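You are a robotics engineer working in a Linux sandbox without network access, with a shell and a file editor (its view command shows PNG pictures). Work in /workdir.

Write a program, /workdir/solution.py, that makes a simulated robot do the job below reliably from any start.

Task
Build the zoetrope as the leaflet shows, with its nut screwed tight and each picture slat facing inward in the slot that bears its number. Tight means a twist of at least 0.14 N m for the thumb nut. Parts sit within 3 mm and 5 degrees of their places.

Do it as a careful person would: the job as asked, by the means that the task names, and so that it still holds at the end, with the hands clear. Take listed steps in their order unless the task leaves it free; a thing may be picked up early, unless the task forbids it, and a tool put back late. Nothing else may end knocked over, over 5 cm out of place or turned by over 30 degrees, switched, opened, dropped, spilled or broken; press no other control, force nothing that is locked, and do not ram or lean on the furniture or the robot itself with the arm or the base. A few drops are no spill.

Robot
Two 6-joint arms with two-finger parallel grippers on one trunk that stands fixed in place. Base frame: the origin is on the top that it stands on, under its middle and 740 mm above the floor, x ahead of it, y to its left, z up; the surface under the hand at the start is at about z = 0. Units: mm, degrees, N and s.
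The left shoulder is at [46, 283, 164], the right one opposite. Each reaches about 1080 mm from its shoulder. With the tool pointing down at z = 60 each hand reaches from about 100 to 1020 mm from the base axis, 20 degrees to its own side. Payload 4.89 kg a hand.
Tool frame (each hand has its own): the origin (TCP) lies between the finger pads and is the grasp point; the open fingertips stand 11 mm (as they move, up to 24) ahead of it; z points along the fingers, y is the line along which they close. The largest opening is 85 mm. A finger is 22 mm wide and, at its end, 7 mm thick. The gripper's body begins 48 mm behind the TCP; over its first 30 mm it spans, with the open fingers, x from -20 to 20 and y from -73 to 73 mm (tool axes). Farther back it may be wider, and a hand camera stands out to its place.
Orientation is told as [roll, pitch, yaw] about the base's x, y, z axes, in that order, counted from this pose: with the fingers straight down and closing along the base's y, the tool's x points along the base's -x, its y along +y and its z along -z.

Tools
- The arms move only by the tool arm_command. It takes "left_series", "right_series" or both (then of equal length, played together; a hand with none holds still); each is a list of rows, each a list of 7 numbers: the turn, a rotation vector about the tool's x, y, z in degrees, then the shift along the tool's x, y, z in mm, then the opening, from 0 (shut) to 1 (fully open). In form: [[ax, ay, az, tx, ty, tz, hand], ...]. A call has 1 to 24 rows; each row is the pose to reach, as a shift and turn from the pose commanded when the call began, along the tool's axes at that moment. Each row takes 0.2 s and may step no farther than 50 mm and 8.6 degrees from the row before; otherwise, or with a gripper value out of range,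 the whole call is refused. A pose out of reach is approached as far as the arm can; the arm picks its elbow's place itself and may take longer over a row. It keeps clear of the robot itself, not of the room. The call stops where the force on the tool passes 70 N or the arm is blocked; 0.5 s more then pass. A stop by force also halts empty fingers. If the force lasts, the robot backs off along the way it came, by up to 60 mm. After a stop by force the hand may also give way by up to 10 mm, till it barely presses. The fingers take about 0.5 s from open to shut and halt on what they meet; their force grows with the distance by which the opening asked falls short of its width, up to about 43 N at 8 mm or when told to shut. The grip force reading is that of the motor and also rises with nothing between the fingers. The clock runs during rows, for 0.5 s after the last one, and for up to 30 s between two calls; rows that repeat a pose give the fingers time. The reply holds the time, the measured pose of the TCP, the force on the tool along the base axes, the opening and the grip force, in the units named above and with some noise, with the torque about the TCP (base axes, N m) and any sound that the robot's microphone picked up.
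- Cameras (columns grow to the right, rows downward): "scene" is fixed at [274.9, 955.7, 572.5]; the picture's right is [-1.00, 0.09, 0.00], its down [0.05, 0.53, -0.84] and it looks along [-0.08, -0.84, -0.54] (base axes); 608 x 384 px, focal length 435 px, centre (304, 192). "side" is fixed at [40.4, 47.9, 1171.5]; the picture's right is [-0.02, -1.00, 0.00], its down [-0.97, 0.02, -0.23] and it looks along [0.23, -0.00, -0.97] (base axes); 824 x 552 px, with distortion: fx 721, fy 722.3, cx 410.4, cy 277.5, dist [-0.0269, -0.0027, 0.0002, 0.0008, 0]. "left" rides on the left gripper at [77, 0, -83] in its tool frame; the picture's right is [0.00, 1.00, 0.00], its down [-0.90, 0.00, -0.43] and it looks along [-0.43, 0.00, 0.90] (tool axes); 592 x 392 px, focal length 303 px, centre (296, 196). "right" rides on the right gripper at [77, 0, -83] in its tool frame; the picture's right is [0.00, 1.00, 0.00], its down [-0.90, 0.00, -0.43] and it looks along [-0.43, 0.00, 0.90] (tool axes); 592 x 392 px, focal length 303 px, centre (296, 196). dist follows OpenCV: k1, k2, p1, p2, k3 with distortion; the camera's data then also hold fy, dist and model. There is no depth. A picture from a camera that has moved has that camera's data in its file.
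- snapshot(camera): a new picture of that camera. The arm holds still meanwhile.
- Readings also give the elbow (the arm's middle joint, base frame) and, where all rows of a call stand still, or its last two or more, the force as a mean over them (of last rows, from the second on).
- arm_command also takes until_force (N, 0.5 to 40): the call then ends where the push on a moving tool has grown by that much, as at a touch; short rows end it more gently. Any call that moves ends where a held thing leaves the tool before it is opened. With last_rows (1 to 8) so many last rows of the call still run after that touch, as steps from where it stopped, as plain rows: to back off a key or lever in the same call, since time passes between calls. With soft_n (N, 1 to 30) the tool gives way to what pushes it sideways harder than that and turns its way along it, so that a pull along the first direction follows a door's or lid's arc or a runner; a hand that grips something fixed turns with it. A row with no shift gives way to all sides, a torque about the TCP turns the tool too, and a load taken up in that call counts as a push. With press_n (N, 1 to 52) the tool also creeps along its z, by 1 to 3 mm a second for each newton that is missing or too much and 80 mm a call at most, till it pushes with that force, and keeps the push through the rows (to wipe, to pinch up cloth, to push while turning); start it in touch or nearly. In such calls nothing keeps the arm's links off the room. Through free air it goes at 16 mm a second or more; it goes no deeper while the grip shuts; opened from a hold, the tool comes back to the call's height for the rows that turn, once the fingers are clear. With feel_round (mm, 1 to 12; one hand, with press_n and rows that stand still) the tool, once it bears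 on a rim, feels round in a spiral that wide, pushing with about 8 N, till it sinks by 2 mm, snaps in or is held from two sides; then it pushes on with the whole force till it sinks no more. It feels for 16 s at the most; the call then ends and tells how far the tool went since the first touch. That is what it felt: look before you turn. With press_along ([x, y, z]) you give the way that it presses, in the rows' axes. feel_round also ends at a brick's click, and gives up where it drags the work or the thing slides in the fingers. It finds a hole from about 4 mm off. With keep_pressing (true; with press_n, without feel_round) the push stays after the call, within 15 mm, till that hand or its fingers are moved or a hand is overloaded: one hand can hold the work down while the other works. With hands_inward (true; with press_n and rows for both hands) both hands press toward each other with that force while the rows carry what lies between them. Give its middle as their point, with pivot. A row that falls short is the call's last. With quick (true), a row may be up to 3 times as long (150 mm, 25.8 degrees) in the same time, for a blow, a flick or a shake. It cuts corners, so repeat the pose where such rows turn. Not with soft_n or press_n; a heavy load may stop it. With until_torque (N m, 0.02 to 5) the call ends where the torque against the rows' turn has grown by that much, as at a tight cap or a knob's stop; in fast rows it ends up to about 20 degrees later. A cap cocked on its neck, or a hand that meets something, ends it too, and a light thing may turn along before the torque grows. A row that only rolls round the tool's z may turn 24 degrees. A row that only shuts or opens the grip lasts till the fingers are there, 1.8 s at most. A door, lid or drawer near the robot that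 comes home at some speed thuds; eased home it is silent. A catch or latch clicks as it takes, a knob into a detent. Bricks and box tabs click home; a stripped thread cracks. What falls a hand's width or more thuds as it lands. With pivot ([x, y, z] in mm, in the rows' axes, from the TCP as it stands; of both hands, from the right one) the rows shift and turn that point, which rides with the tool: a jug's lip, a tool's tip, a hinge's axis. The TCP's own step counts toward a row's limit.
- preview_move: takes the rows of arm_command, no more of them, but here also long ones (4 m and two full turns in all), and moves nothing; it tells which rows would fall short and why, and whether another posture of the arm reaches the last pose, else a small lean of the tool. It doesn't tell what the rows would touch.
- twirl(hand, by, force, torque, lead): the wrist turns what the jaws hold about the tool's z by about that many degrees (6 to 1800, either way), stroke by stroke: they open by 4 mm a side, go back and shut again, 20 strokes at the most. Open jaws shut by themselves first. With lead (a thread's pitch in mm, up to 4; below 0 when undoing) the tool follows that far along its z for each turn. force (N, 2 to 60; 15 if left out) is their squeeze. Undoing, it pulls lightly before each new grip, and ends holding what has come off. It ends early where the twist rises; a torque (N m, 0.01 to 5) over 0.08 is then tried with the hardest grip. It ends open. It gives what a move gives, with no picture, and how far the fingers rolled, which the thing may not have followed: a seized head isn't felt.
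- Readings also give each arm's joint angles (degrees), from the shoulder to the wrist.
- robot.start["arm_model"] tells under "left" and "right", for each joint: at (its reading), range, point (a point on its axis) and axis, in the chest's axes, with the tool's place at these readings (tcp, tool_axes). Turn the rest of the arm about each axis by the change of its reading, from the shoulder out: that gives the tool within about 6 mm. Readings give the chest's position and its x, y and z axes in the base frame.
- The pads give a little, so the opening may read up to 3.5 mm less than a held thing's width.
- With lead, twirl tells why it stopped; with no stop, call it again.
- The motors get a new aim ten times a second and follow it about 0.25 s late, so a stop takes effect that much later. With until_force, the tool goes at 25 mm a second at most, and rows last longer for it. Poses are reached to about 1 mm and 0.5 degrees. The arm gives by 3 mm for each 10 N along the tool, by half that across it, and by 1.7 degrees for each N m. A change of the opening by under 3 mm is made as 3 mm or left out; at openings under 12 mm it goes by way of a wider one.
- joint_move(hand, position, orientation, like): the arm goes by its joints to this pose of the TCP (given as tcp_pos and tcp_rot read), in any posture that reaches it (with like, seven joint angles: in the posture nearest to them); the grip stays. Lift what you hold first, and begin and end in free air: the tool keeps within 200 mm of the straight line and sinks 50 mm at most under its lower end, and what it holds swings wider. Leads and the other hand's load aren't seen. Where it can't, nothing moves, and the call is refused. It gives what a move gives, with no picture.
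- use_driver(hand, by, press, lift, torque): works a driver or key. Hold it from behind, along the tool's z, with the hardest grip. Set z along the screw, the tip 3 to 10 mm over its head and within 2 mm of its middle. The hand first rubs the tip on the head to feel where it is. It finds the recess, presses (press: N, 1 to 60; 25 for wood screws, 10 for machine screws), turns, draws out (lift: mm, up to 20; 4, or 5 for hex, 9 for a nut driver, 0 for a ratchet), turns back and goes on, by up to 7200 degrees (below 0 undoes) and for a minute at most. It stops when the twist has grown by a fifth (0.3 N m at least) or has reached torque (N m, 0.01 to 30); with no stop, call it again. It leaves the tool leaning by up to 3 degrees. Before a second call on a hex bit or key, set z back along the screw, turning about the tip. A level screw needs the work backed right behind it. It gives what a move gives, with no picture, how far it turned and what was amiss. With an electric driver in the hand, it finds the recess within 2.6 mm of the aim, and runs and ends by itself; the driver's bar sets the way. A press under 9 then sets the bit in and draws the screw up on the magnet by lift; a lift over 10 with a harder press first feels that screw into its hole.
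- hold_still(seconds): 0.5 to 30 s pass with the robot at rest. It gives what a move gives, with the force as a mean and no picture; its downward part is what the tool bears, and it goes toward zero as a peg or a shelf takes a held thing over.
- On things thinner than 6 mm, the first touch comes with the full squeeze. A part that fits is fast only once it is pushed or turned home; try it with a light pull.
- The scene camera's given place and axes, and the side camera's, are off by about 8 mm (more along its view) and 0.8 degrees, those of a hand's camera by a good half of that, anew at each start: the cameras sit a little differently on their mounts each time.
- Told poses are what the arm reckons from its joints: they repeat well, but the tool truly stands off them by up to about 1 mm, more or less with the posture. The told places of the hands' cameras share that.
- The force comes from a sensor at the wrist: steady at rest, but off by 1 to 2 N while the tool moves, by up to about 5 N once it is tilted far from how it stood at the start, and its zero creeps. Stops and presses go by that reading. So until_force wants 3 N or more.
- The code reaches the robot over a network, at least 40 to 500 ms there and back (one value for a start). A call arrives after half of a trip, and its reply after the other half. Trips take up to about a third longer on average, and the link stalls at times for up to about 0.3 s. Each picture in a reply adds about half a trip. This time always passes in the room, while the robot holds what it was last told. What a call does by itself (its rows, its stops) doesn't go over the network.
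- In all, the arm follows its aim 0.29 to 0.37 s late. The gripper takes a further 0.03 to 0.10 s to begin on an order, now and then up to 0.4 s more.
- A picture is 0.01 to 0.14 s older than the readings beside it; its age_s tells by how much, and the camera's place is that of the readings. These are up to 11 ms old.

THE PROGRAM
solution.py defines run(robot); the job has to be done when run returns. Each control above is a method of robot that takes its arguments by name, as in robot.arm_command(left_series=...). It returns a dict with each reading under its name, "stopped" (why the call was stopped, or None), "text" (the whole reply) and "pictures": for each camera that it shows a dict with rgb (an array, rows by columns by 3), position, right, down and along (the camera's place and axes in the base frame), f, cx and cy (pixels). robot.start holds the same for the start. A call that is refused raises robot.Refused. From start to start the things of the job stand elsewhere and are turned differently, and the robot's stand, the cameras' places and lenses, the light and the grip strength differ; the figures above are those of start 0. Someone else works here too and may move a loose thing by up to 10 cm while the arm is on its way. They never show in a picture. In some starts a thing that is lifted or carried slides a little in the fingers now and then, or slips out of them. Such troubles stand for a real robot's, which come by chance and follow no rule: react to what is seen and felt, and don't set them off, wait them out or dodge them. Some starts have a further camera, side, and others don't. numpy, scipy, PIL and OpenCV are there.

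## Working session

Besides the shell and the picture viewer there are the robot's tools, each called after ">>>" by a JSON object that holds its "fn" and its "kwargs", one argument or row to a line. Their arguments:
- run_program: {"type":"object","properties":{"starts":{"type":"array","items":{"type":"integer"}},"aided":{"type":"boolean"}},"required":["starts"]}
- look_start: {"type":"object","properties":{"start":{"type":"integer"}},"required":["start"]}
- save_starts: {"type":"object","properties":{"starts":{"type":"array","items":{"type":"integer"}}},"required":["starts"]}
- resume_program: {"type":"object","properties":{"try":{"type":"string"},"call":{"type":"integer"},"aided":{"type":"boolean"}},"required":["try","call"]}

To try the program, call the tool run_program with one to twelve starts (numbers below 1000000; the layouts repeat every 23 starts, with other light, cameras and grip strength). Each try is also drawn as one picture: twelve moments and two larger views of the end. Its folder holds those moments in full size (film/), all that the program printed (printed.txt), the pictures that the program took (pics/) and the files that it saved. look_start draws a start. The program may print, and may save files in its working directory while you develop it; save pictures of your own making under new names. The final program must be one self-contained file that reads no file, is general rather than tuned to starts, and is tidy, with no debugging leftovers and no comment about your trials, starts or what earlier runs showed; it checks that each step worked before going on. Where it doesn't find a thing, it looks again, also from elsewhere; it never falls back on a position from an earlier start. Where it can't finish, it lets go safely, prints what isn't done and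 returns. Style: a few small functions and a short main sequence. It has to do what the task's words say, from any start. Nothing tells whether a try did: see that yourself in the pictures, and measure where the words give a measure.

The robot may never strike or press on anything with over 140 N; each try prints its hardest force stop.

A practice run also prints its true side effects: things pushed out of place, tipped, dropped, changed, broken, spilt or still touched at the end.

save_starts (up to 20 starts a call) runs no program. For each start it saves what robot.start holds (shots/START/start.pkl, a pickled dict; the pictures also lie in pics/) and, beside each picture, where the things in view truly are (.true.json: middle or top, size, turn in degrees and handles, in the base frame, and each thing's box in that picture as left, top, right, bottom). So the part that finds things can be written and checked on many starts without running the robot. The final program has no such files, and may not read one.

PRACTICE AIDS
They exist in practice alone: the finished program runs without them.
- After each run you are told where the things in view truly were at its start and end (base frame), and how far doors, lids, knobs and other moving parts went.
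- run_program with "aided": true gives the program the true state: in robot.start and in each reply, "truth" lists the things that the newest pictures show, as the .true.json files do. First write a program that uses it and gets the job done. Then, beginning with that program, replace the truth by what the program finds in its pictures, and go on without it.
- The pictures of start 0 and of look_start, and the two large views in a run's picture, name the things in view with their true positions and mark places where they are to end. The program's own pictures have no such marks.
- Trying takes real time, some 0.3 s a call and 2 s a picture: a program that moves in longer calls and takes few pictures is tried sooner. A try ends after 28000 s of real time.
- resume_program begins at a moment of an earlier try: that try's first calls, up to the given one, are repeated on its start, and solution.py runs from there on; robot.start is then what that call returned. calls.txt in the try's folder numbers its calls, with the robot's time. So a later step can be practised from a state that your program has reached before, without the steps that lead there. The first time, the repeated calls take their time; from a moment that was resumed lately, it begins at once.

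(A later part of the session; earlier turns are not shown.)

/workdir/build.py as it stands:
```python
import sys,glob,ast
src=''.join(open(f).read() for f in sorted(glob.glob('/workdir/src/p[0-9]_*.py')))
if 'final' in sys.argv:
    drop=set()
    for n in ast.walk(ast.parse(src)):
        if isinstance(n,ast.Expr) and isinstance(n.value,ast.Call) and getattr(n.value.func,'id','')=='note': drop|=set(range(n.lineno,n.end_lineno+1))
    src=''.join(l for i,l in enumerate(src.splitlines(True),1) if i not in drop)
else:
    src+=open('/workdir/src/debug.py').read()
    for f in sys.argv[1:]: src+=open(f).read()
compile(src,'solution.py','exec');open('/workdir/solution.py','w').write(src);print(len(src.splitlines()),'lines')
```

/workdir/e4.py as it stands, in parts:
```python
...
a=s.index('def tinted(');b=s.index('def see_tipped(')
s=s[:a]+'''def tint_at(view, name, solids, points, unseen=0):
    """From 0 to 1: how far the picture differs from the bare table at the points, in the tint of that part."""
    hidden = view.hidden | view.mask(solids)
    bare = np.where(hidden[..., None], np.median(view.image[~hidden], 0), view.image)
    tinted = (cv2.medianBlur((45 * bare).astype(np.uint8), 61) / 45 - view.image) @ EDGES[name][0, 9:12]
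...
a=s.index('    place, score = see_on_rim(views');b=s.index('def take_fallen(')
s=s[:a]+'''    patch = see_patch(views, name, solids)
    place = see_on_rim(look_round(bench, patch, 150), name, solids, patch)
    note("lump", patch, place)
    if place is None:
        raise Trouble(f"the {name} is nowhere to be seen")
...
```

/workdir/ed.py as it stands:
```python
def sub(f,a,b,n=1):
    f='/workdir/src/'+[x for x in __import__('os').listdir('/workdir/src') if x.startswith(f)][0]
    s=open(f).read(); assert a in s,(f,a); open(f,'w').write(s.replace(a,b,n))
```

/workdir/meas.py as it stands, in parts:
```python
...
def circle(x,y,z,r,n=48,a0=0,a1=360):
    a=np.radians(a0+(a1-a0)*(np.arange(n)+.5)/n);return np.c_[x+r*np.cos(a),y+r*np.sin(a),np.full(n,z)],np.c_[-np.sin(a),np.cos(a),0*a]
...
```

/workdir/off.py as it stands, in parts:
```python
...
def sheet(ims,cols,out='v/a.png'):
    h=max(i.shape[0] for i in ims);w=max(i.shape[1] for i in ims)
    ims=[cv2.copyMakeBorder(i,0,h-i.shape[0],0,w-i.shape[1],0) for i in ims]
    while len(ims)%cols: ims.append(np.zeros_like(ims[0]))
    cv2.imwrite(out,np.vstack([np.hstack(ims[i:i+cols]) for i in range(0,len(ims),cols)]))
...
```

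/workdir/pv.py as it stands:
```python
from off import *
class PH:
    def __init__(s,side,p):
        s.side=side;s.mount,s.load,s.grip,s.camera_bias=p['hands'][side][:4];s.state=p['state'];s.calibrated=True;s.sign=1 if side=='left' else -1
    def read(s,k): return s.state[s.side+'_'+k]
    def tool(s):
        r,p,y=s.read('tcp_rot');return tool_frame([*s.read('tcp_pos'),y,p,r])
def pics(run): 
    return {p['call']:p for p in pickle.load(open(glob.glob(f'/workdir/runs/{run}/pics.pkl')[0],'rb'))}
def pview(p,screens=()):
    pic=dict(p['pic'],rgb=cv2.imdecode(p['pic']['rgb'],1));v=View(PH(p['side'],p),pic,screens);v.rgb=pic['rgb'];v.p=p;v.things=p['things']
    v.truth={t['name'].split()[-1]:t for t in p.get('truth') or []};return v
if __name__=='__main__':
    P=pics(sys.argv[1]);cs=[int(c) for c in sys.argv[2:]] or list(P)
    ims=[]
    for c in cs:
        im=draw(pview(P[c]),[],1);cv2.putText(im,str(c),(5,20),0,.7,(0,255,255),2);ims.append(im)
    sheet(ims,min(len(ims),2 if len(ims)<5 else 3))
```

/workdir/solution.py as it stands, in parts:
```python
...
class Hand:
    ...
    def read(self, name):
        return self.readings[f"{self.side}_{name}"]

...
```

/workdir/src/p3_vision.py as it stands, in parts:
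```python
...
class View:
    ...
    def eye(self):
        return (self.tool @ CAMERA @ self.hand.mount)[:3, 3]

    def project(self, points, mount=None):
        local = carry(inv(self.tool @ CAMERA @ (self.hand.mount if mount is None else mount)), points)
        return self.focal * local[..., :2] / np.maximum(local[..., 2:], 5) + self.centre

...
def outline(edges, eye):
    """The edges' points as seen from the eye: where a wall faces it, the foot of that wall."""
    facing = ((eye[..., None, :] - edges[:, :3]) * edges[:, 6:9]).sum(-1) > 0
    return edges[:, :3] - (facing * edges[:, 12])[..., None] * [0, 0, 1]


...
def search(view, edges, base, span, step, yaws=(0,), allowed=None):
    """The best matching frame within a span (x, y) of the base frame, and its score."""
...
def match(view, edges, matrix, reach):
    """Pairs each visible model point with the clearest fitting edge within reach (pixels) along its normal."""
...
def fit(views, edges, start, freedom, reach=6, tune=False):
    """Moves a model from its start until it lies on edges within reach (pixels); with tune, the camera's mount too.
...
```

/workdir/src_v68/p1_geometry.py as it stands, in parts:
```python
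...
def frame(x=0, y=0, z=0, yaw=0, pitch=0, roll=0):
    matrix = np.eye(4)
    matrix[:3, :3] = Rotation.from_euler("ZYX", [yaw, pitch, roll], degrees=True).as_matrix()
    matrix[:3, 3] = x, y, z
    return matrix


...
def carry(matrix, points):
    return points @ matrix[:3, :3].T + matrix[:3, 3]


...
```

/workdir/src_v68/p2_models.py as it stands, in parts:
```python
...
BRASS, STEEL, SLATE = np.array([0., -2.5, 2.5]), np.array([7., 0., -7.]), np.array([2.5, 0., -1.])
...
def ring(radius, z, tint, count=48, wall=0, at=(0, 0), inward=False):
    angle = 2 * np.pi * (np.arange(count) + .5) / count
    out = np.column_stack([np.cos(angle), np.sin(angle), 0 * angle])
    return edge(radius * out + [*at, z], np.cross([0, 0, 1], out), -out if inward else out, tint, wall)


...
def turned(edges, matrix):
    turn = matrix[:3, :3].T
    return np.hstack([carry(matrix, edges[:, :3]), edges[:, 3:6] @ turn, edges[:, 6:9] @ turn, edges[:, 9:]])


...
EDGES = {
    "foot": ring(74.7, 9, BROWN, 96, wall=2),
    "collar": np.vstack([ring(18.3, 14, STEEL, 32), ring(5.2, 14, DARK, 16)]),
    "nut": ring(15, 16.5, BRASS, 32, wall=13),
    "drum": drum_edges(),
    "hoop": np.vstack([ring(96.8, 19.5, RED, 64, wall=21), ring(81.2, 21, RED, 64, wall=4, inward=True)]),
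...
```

```bash
cd /workdir; export OMP_NUM_THREADS=1; for k in nut collar hoop drum foot; do echo $k $(grep -h "measure $k" runs/06[468]*/log.txt | sed 's/.*support \([0-9.]*\).*/\1/' | sort -n | awk '{a[NR]=$1} END{for(i=1;i<=12;i++) printf "%s ",a[i]; print "med",a[int(NR/2)],NR}'); done; echo slat $(grep -h "measure [0-9]" runs/06[468]*/log.txt | sed 's/.*support \([0-9.]*\).*/\1/' | sort -n | awk '{a[NR]=$1} END{for(i=1;i<=20;i++) printf "%s ",a[i]; print "med",a[int(NR/2)],NR}'); rm -rf src_v74; cp -r src src_v74; python3 build.py final; awk 'length>120' solution.py; python3 -m pyflakes solution.py 2>&1 | head; grep -n "note\|traceback" solution.py
```

```text
nut 0.25 0.25 0.25 0.25 0.25 0.28 0.28 0.28 0.28 0.28 0.28 0.28 med 0.53 72
collar 0.08 0.17 0.17 0.19 0.21 0.21 0.21 0.21 0.23 0.23 0.69 0.71 med 0.81 54
hoop 0.62 0.62 0.63 0.64 0.65 0.66 0.66 0.67 0.68 0.69 0.70 0.70 med 0.71 35
drum 0.02 0.05 0.06 0.07 0.08 0.10 0.14 0.59 0.63 0.63 0.63 0.64 med 0.99 1237
foot 0.47 0.60 0.63 0.66 0.67 0.67 0.68 0.68 0.68 0.68 0.69 0.69 med 0.88 458
slat 0.00 0.00 0.04 0.06 0.06 0.57 0.60 0.63 0.63 0.65 0.67 0.68 0.68 0.68 0.68 0.69 0.69 0.69 0.69 0.70 med 0.75 371
1622 lines
python3.13: No module named pyflakes
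```

```bash
cd /workdir; grep "measure nut" runs/06[468]*/log.txt runs/04[5-9]*/log.txt | sed 's/runs\///; s/\/log.txt//; s/ 0.00 0.00 0.00 0.00//' | awk '{print $1,$5,$6,$7,$9}' | sort -k5 -n | awk '{printf "%s %s %s %s %s | ", $1,$2,$3,$4,$5; if(NR%3==0) print ""}' | head -40
```

```text
048_start169:114 right <[330.8 14.2]> 0.03 | 066_start254:340 right <[222.8 -474.9]> 0.25 | 066_start254:370 right <[224.0 -476.4]> 0.25 | 
066_start254:399 right <[230.9 -480.0]> 0.25 | 066_start254:409 right <[226.7 -476.6]> 0.25 | 066_start254:458 right <[226.6 -477.0]> 0.25 | 
066_start254:320 right <[223.0 -475.2]> 0.28 | 066_start254:330 right <[223.8 -473.8]> 0.28 | 066_start254:360 right <[223.4 -476.9]> 0.28 | 
066_start254:380 right <[224.5 -476.3]> 0.28 | 066_start254:418 right <[230.4 -481.8]> 0.28 | 066_start254:438 right <[226.5 -476.2]> 0.28 | 
066_start254:477 right <[226.4 -478.4]> 0.28 | 066_start254:526 right <[262.4 -494.0]> 0.30 | 066_start254:448 right <[230.8 -482.0]> 0.31 | 
066_start254:488 right <[214.9 -475.0]> 0.31 | 066_start254:556 right <[261.1 -494.3]> 0.31 | 066_start254:566 right <[264.1 -489.0]> 0.31 | 
066_start254:517 right <[260.9 -493.6]> 0.32 | 066_start254:546 right <[262.1 -486.9]> 0.34 | 066_start254:507 right <[260.9 -494.3]> 0.39 | 
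068_start282:122 right <[123.2 -16.5]> 0.41 | 048_start167:113 right <[123.3 -16.4]> 0.44 | 064_start213:124 right <[122.9 -16.3]> 0.44 | 
066_start259:114 right <[124.2 -16.5]> 0.44 | 068_start280:132 right <[221.3 63.5]> 0.47 | 068_start282:120 right <[123.4 -16.4]> 0.47 | 
048_start164:129 right <[166.7 67.6]> 0.50 | 068_start278:130 right <[195.2 45.5]> 0.50 | 048_start164:131 right <[166.7 67.1]> 0.53 | 
048_start165:108 right <[220.8 63.9]> 0.53 | 048_start166:111 right <[181.4 -0.09]> 0.53 | 048_start169:126 right <[350.6 33.4]> 0.53 | 
064_start209:111 right <[195.2 45.5]> 0.53 | 064_start210:118 right <[166.4 67.3]> 0.53 | 066_start253:156 right <[158.0 -19.3]> 0.53 | 
066_start253:160 right <[158.3 -19.6]> 0.53 | 066_start254:487 right <[195.5 -446.9]> 0.53 | 066_start257:114 right <[221.0 64.2]> 0.53 | 
066_start259:116 right <[124.9 -16.3]> 0.53 | 068_start279:140 right <[166.8 67.4]> 0.53 | 068_start281:164 right <[181.5 0.33]> 0.53 | 
068_start287:126 right <[174.5 13.1]> 0.53 | 048_start145:95 right <[180.5 41.6]> 0.56 | 064_start211:139 right <[221.6 63.8]> 0.56 | 
066_start255:111 right <[194.9 45.9]> 0.56 | 068_start277:119 right <[150.1 14.2]> 0.56 | 068_start279:142 right <[166.8 67.1]> 0.56 | 
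048_start162:101 right <[149.6 14.5]> 0.59 | 048_start169:124 right <[350.2 33.6]> 0.59 | 048_start170:117 right <[164.3 -15.6]> 0.59 | 
064_start211:142 right <[221.1 64.1]> 0.59 | 064_start212:149 right <[182.4 -0.48]> 0.59 | 064_start213:127 right <[122.8 -16.6]> 0.59 | 
064_start216:114 right <[164.4 -15.8]> 0.59 | 064_start217:110 right <[150.2 60.0]> 0.59 | 064_start218:104 right <[174.5 13.1]> 0.59 | 
066_start215:120 right <[292.6 12.7]> 0.59 | 066_start256:145 right <[166.6 67.2]> 0.59 | 066_start258:124 right <[181.4 -0.26]> 0.59 | 
066_start260:129 right <[181.4 41.5]> 0.59 | 068_start276:138 right <[157.9 -18.6]> 0.59 | 068_start281:174 right <[183.0 -0.89]> 0.59 | 
048_start144:104 right <[124.0 -16.3]> 0.62 | 048_start161:104 right <[157.8 -18.4]> 0.62 | 048_start163:114 right <[195.3 45.9]> 0.62 | 
064_start214:123 right <[180.7 41.3]> 0.62 | 064_start217:111 right <[149.4 60.1]> 0.62 | 064_start218:105 right <[174.7 13.2]> 0.62 | 
066_start261:128 right <[292.0 13.6]> 0.62 | 068_start283:112 right <[181.1 42.0]> 0.62 | 048_start168:104 right <[179.9 42.1]> 0.66 | 
048_start169:102 right <[292.3 13.0]> 0.66 | 066_start218:111 right <[174.5 13.1]> 0.66 | 066_start254:114 right <[150.6 14.8]> 0.66 | 
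068_start276:136 right <[157.9 -19.0]> 0.66 | 068_start277:126 right <[150.9 14.7]> 0.66 | 068_start286:145 right <[150.1 60.7]> 0.66 | 
048_start144:102 right <[123.7 -16.4]> 0.69 | 064_start215:113 right <[292.7 12.6]> 0.69 | 064_start216:112 right <[164.1 -15.5]> 0.69 | 
066_start212:164 right <[181.9 -0.87]> 0.69 | 068_start284:121 right <[291.6 13.2]> 0.69 | 068_start286:142 right <[150.0 60.7]> 0.69 | 
048_start162:104 right <[150.5 14.6]> 0.72 | 064_start213:183 right <[154.9 -53.2]> 0.72 | 064_start213:206 right <[398.5 8.98 45.0 | 
064_start213:161 right <[199.7 -31.0 104.9 | 048_start144:133 right <[200.6 -30.0 105.0 | 048_start167:147 right <[200.1 -31.3 105.0 | 
066_start259:148 right <[199.5 -31.8 105.0 | 068_start282:155 right <[199.8 -30.4 105.1 | 
```

```bash
cd /workdir; export OMP_NUM_THREADS=1; python3 build.py; cat > nn.py <<'EOF'
from pv import *
import re
ims=[]
for run in ['068_start282','064_start213','066_start259','068_start280','068_start278','066_start254','074_start276']:
    P=pics(run);o=[]
    for l in open(f'runs/{run}/log.txt'):
        m=re.match(r'\d+ #(\d+) measure nut right <\[(\S+) (\S+) (\S+)',l)
        if m and int(m[1]) in P:
            v=pview(P[int(m[1])]);f=frame(float(m[2]),float(m[3]),0)
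            sc=search(v,EDGES['nut'],f,(3,3),1)[0]
            res=[]
            for e in (EDGES['nut'],ring(15,16.5,BRASS,32,wall=11),ring(14.5,16.5,BRASS,32,wall=13),ring(15,15,BRASS,32,wall=11),ring(14.5,18,BRASS,32,wall=13)):
                g,s=fit([v],e,f,[20,20,0,0,0,0],6);res.append(f'{s:.2f}')
            o.append(f'{sc:.2f}:'+'/'.join(res))
            if len(o)==1:
                c=v.project(carry(f,np.array([[0,0,10.]])))[0].round().astype(int);im=cv2.resize(v.rgb[c[1]-40:c[1]+40,c[0]-40:c[0]+40,::-1],None,fx=6,fy=6,interpolation=cv2.INTER_CUBIC)
                for px in v.project(outline(turned(EDGES['nut'],f),v.eye())): cv2.circle(im,tuple(((px-c+40.5)*6).round().astype(int)),2,(255,0,0),-1)
                ims.append(im)
    print(run,o[:9])
sheet(ims[:6],3)
EOF
python3 nn.py
```

```text
1709 lines
068_start282 ['0.98:0.47/0.75/0.94/0.88/0.84', '1.00:0.41/0.66/0.94/0.91/0.88', '0.99:0.59/0.72/0.81/0.75/0.78']
064_start213 ['0.99:0.50/0.72/0.88/0.84/0.81', '0.99:0.56/0.84/0.91/0.91/0.91', '0.99:0.59/0.72/0.78/0.75/0.81', '0.99:0.72/0.78/0.75/0.78/0.75', '1.00:0.53/0.62/0.81/0.69/0.78']
066_start259 ['0.95:0.41/0.62/0.78/0.69/0.69', '0.99:0.53/0.72/0.84/0.78/0.72', '0.97:0.75/0.69/0.78/0.69/0.78']
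068_start280 ['1.00:0.50/0.72/0.94/0.84/0.94']
068_start278 ['1.00:0.50/0.84/0.91/0.88/0.94']
066_start254 ['0.97:0.69/0.72/0.91/0.81/0.88', '0.48:0.31/0.28/0.31/0.28/0.28', '0.45:0.28/0.28/0.25/0.28/0.28', '0.46:0.31/0.28/0.25/0.25/0.25', '0.46:0.28/0.31/0.28/0.28/0.28', '0.45:0.28/0.25/0.28/0.28/0.25', '0.46:0.28/0.28/0.28/0.28/0.28', '0.45:0.31/0.28/0.28/0.31/0.28', '0.47:0.28/0.25/0.25/0.25/0.25']
074_start276 ['0.99:0.59/0.78/0.88/0.84/0.84', '0.99:0.66/0.66/0.78/0.78/0.81', '0.99:0.44/0.69/0.91/0.84/0.75', '0.97:0.44/0.62/0.84/0.75/0.78', '0.97:0.50/0.66/0.84/0.78/0.78', '1.00:0.59/0.72/0.81/0.84/0.81', '0.99:0.62/0.66/0.66/0.66/0.62', '0.93:0.41/0.62/0.66/0.62/0.66']
```

View /workdir/v/a.png

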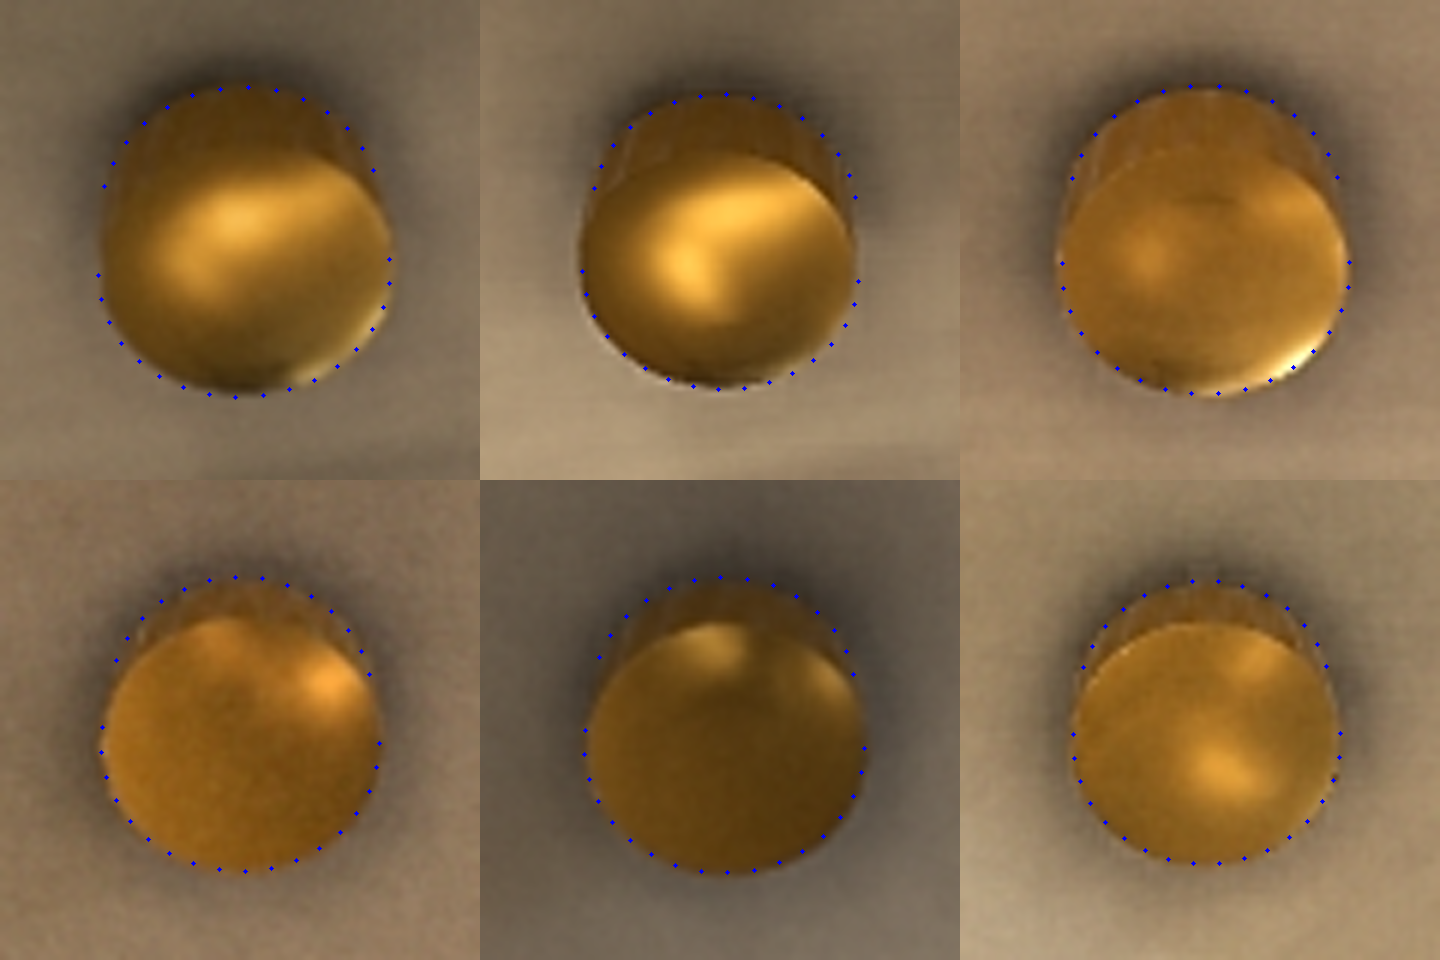

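```bash
cd /workdir; export OMP_NUM_THREADS=1; python3 - <<'EOF'
from ed import sub
sub('p2','ring(15, 16.5, BRASS, 32, wall=13)','ring(14.5, 16.5, BRASS, 32, wall=13)')
EOF
python3 build.py final; python3 - <<'EOF'
import ast,re,collections
s=open('/workdir/solution.py').read();t=ast.parse(s)
words=collections.Counter(re.findall(r'\w+',s))
for n in ast.walk(t):
    if isinstance(n,(ast.FunctionDef,ast.ClassDef)) and words[n.name]<2: print('unused',n.name)
    if isinstance(n,ast.FunctionDef):
        st={x.id for x in ast.walk(n) if isinstance(x,ast.Name) and isinstance(x.ctx,ast.Store)}|{a.arg for a in n.args.args}
        ld={x.id for x in ast.walk(n) if isinstance(x,ast.Name) and isinstance(x.ctx,ast.Load)}
        u=st-ld-{'_','self'}
        if u: print(n.name,'unused local',u)
        if n.end_lineno-n.lineno>26: print('long',n.name,n.end_lineno-n.lineno)
for n in t.body:
    if isinstance(n,ast.Assign):
        for x in ast.walk(n):
            if isinstance(x,ast.Name) and isinstance(x.ctx,ast.Store) and words[x.id]<2: print('unused',x.id)
print([i for i,l in enumerate(s.splitlines(),1) if len(l)>120])
EOF
grep -n "a collar or nut that" -A62 solution.py; grep -n "^def hold_nut" -A14 solution.py; grep -n "^def turn_over" -A16 solution.py
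```

```text
1622 lines
long fit 28
unused run
[]
1091:# ---------------------------------------------------------------- a collar or nut that has fallen
1092-
1093-def find_on_rim(bench, name):
1094-    """Its frame if it stands on its rim: seen first from the lookouts, then from close by."""
1095-    solids = [solid for kind, matrix in bench.standing([name]) for solid in placed(matrix, SOLID[kind])]
1096-    views = [bench.look_from(hand, [np.r_[pose, 0]]) for hand in bench.hands for pose in LOOKOUTS[hand.side]]
1097-    patch = see_patch(views, name, solids)
1098-    place = see_on_rim(look_round(bench, patch, 150), name, solids, patch)
1099-    if place is None:
1100-        raise Trouble(f"the {name} is nowhere to be seen")
1101-    return place
1102-
1103-
1104-def take_fallen(bench, name, hands):
1105-    try:
1106-        if not bench.holder(name):
1107-            bench.find(name, hands)
1108-        return take(bench, name, hands)
1109-    except Trouble:
1110-        place = find_on_rim(bench, name)
1111-        square = [(cost + 30 * abs(grasp[0, 1]), grasp) for cost, grasp in grasps(name)
1112-                  if abs(grasp[0, 1] * grasp[1, 1]) < .01]  # from any other grasp it would roll away
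1113-        hand, grasp = plan_grasp(bench, name, hands, place, ways=square)
1114-        return pick_up(bench, hand, name, place, grasp)
1115-
1116-
1117-def lean_down(bench, hand):
1118-    """Lets it go while it leans on the table: it then sinks flat, even if it stood on its rim."""
1119-    name, by_faces = hand.load, hand.read("finger_gap") < 23
1120-    axis = frame(z=SOLID[name][0][2], yaw=hand.pose()[3] - yaw_of(hand.tool() @ hand.grip))
1121-    tilt = frame(roll=38) if by_faces else frame(pitch=-48 if hand.pose()[4] > 5 else 48)
1122-    place = lower_to_table(bench, hand, frame(z=-1) @ axis @ tilt @ inv(axis))
1123-    hand.move(raised(hand.pose(), 3 * by_faces))
1124-    hand.release(hand.read("finger_gap") + 12)
1125-    bench.put(name, frame(*place[:2, 3]))
1126-    hand.move(hand.pose_for(hand.tool() @ frame(z=-60)))
1127-
1128-
1129-def take_flat(bench, name, hands):
1130-    """Picks the collar or the nut up; after a fall it is first laid flat."""
1131-    if name in bench.slips:
1132-        lean_down(bench, take_fallen(bench, name, hands))
1133-        del bench.slips[name]
1134-    return take(bench, name, hands)
1135-
1136-
1137-# ---------------------------------------------------------------- a slat that has fallen over
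1138-
1139-def find_tipped(bench, number):
1140-    """The slat's frame, if it has only tipped sideways, in or beside its slot."""
1141-    home, hand = bench.things[number], bench.nearest_hands(number)[0]
1142-    views = [bench.look_from(hand, above(height, yaw_of(home))(home @ frame(x, -hand.sign * y))).unscreened()
1143-             for x, y, height in ((-10, 0, 150), (-40, 80, 190))]
1144-    tipped, support = see_tipped(views, number, home)
1145-    return tipped if support > .6 else None
1146-
1147-
1148-def take_by_top(bench, number, tipped):
1149-    """Takes it in the usual way, if it stands steep and free enough for that."""
1150-    if tilt_of(tipped) > 45:
1151-        return False
1152-    try:
1153-        hand, grasp = plan_grasp(bench, number, bench.nearest_hands(number), tipped, place_of(bench, number))
1364:def hold_nut(bench):
1365-    """Gets the nut into the right hand, dome up and square to the fingers."""
1366-    for _ in range(4):
1367-        hand = take_flat(bench, "nut", [hand for hand in (bench.right, bench.left) if not hand.load])
1368-        if hand is bench.left or abs(hand.grip[2, 2]) < .995:
1369-            set_down(bench, hand)
1370-        elif shows_hole(bench.look(hand), hand.tool() @ hand.grip):
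1371-            turn_over(bench, hand)
1372-        else:
1373-            return hand
1374-    raise Trouble("the nut can't be taken squarely")
1375-
1376-
1377-def mount_drum(bench):
1378-    if not bench.holder("drum"):  # once mounted, the drum may overhang the nut
1348:def turn_over(bench, hand):
1349-    """Gives the nut two quarter turns on the table. While it stands on its rim, the fingers keep it from rolling."""
1350-    place = lower_to_table(bench, hand, tilts=(50, -40))
1351-    pose = partial(tilted, hand, frame(*place[:3, 3], hand.pose()[3]))
1352-    bench.slips["nut"] = place  # whatever comes of it, the nut is looked for anew
1353-    for before, after in ((10.5, 14), (15, 9)):
1354-        hand.release(36)
1355-        hand.move(pose(before + 4, 0), pose(before + 4, 50), pose(before, 50))
1356-        hand.set_gap(0)
1357-        hand.move(pose(24, 50), pose(24, 0), pose(24, -40))
1358-        hand.feel(pose(after, -40), 4, step=2)
1359-    hand.release(GRIPS["nut"].opening)
1360-    hand.move(raised(hand.pose(), 50))
1361-    bench.put("nut", place)
1362-
1363-
1364-def hold_nut(bench):
```

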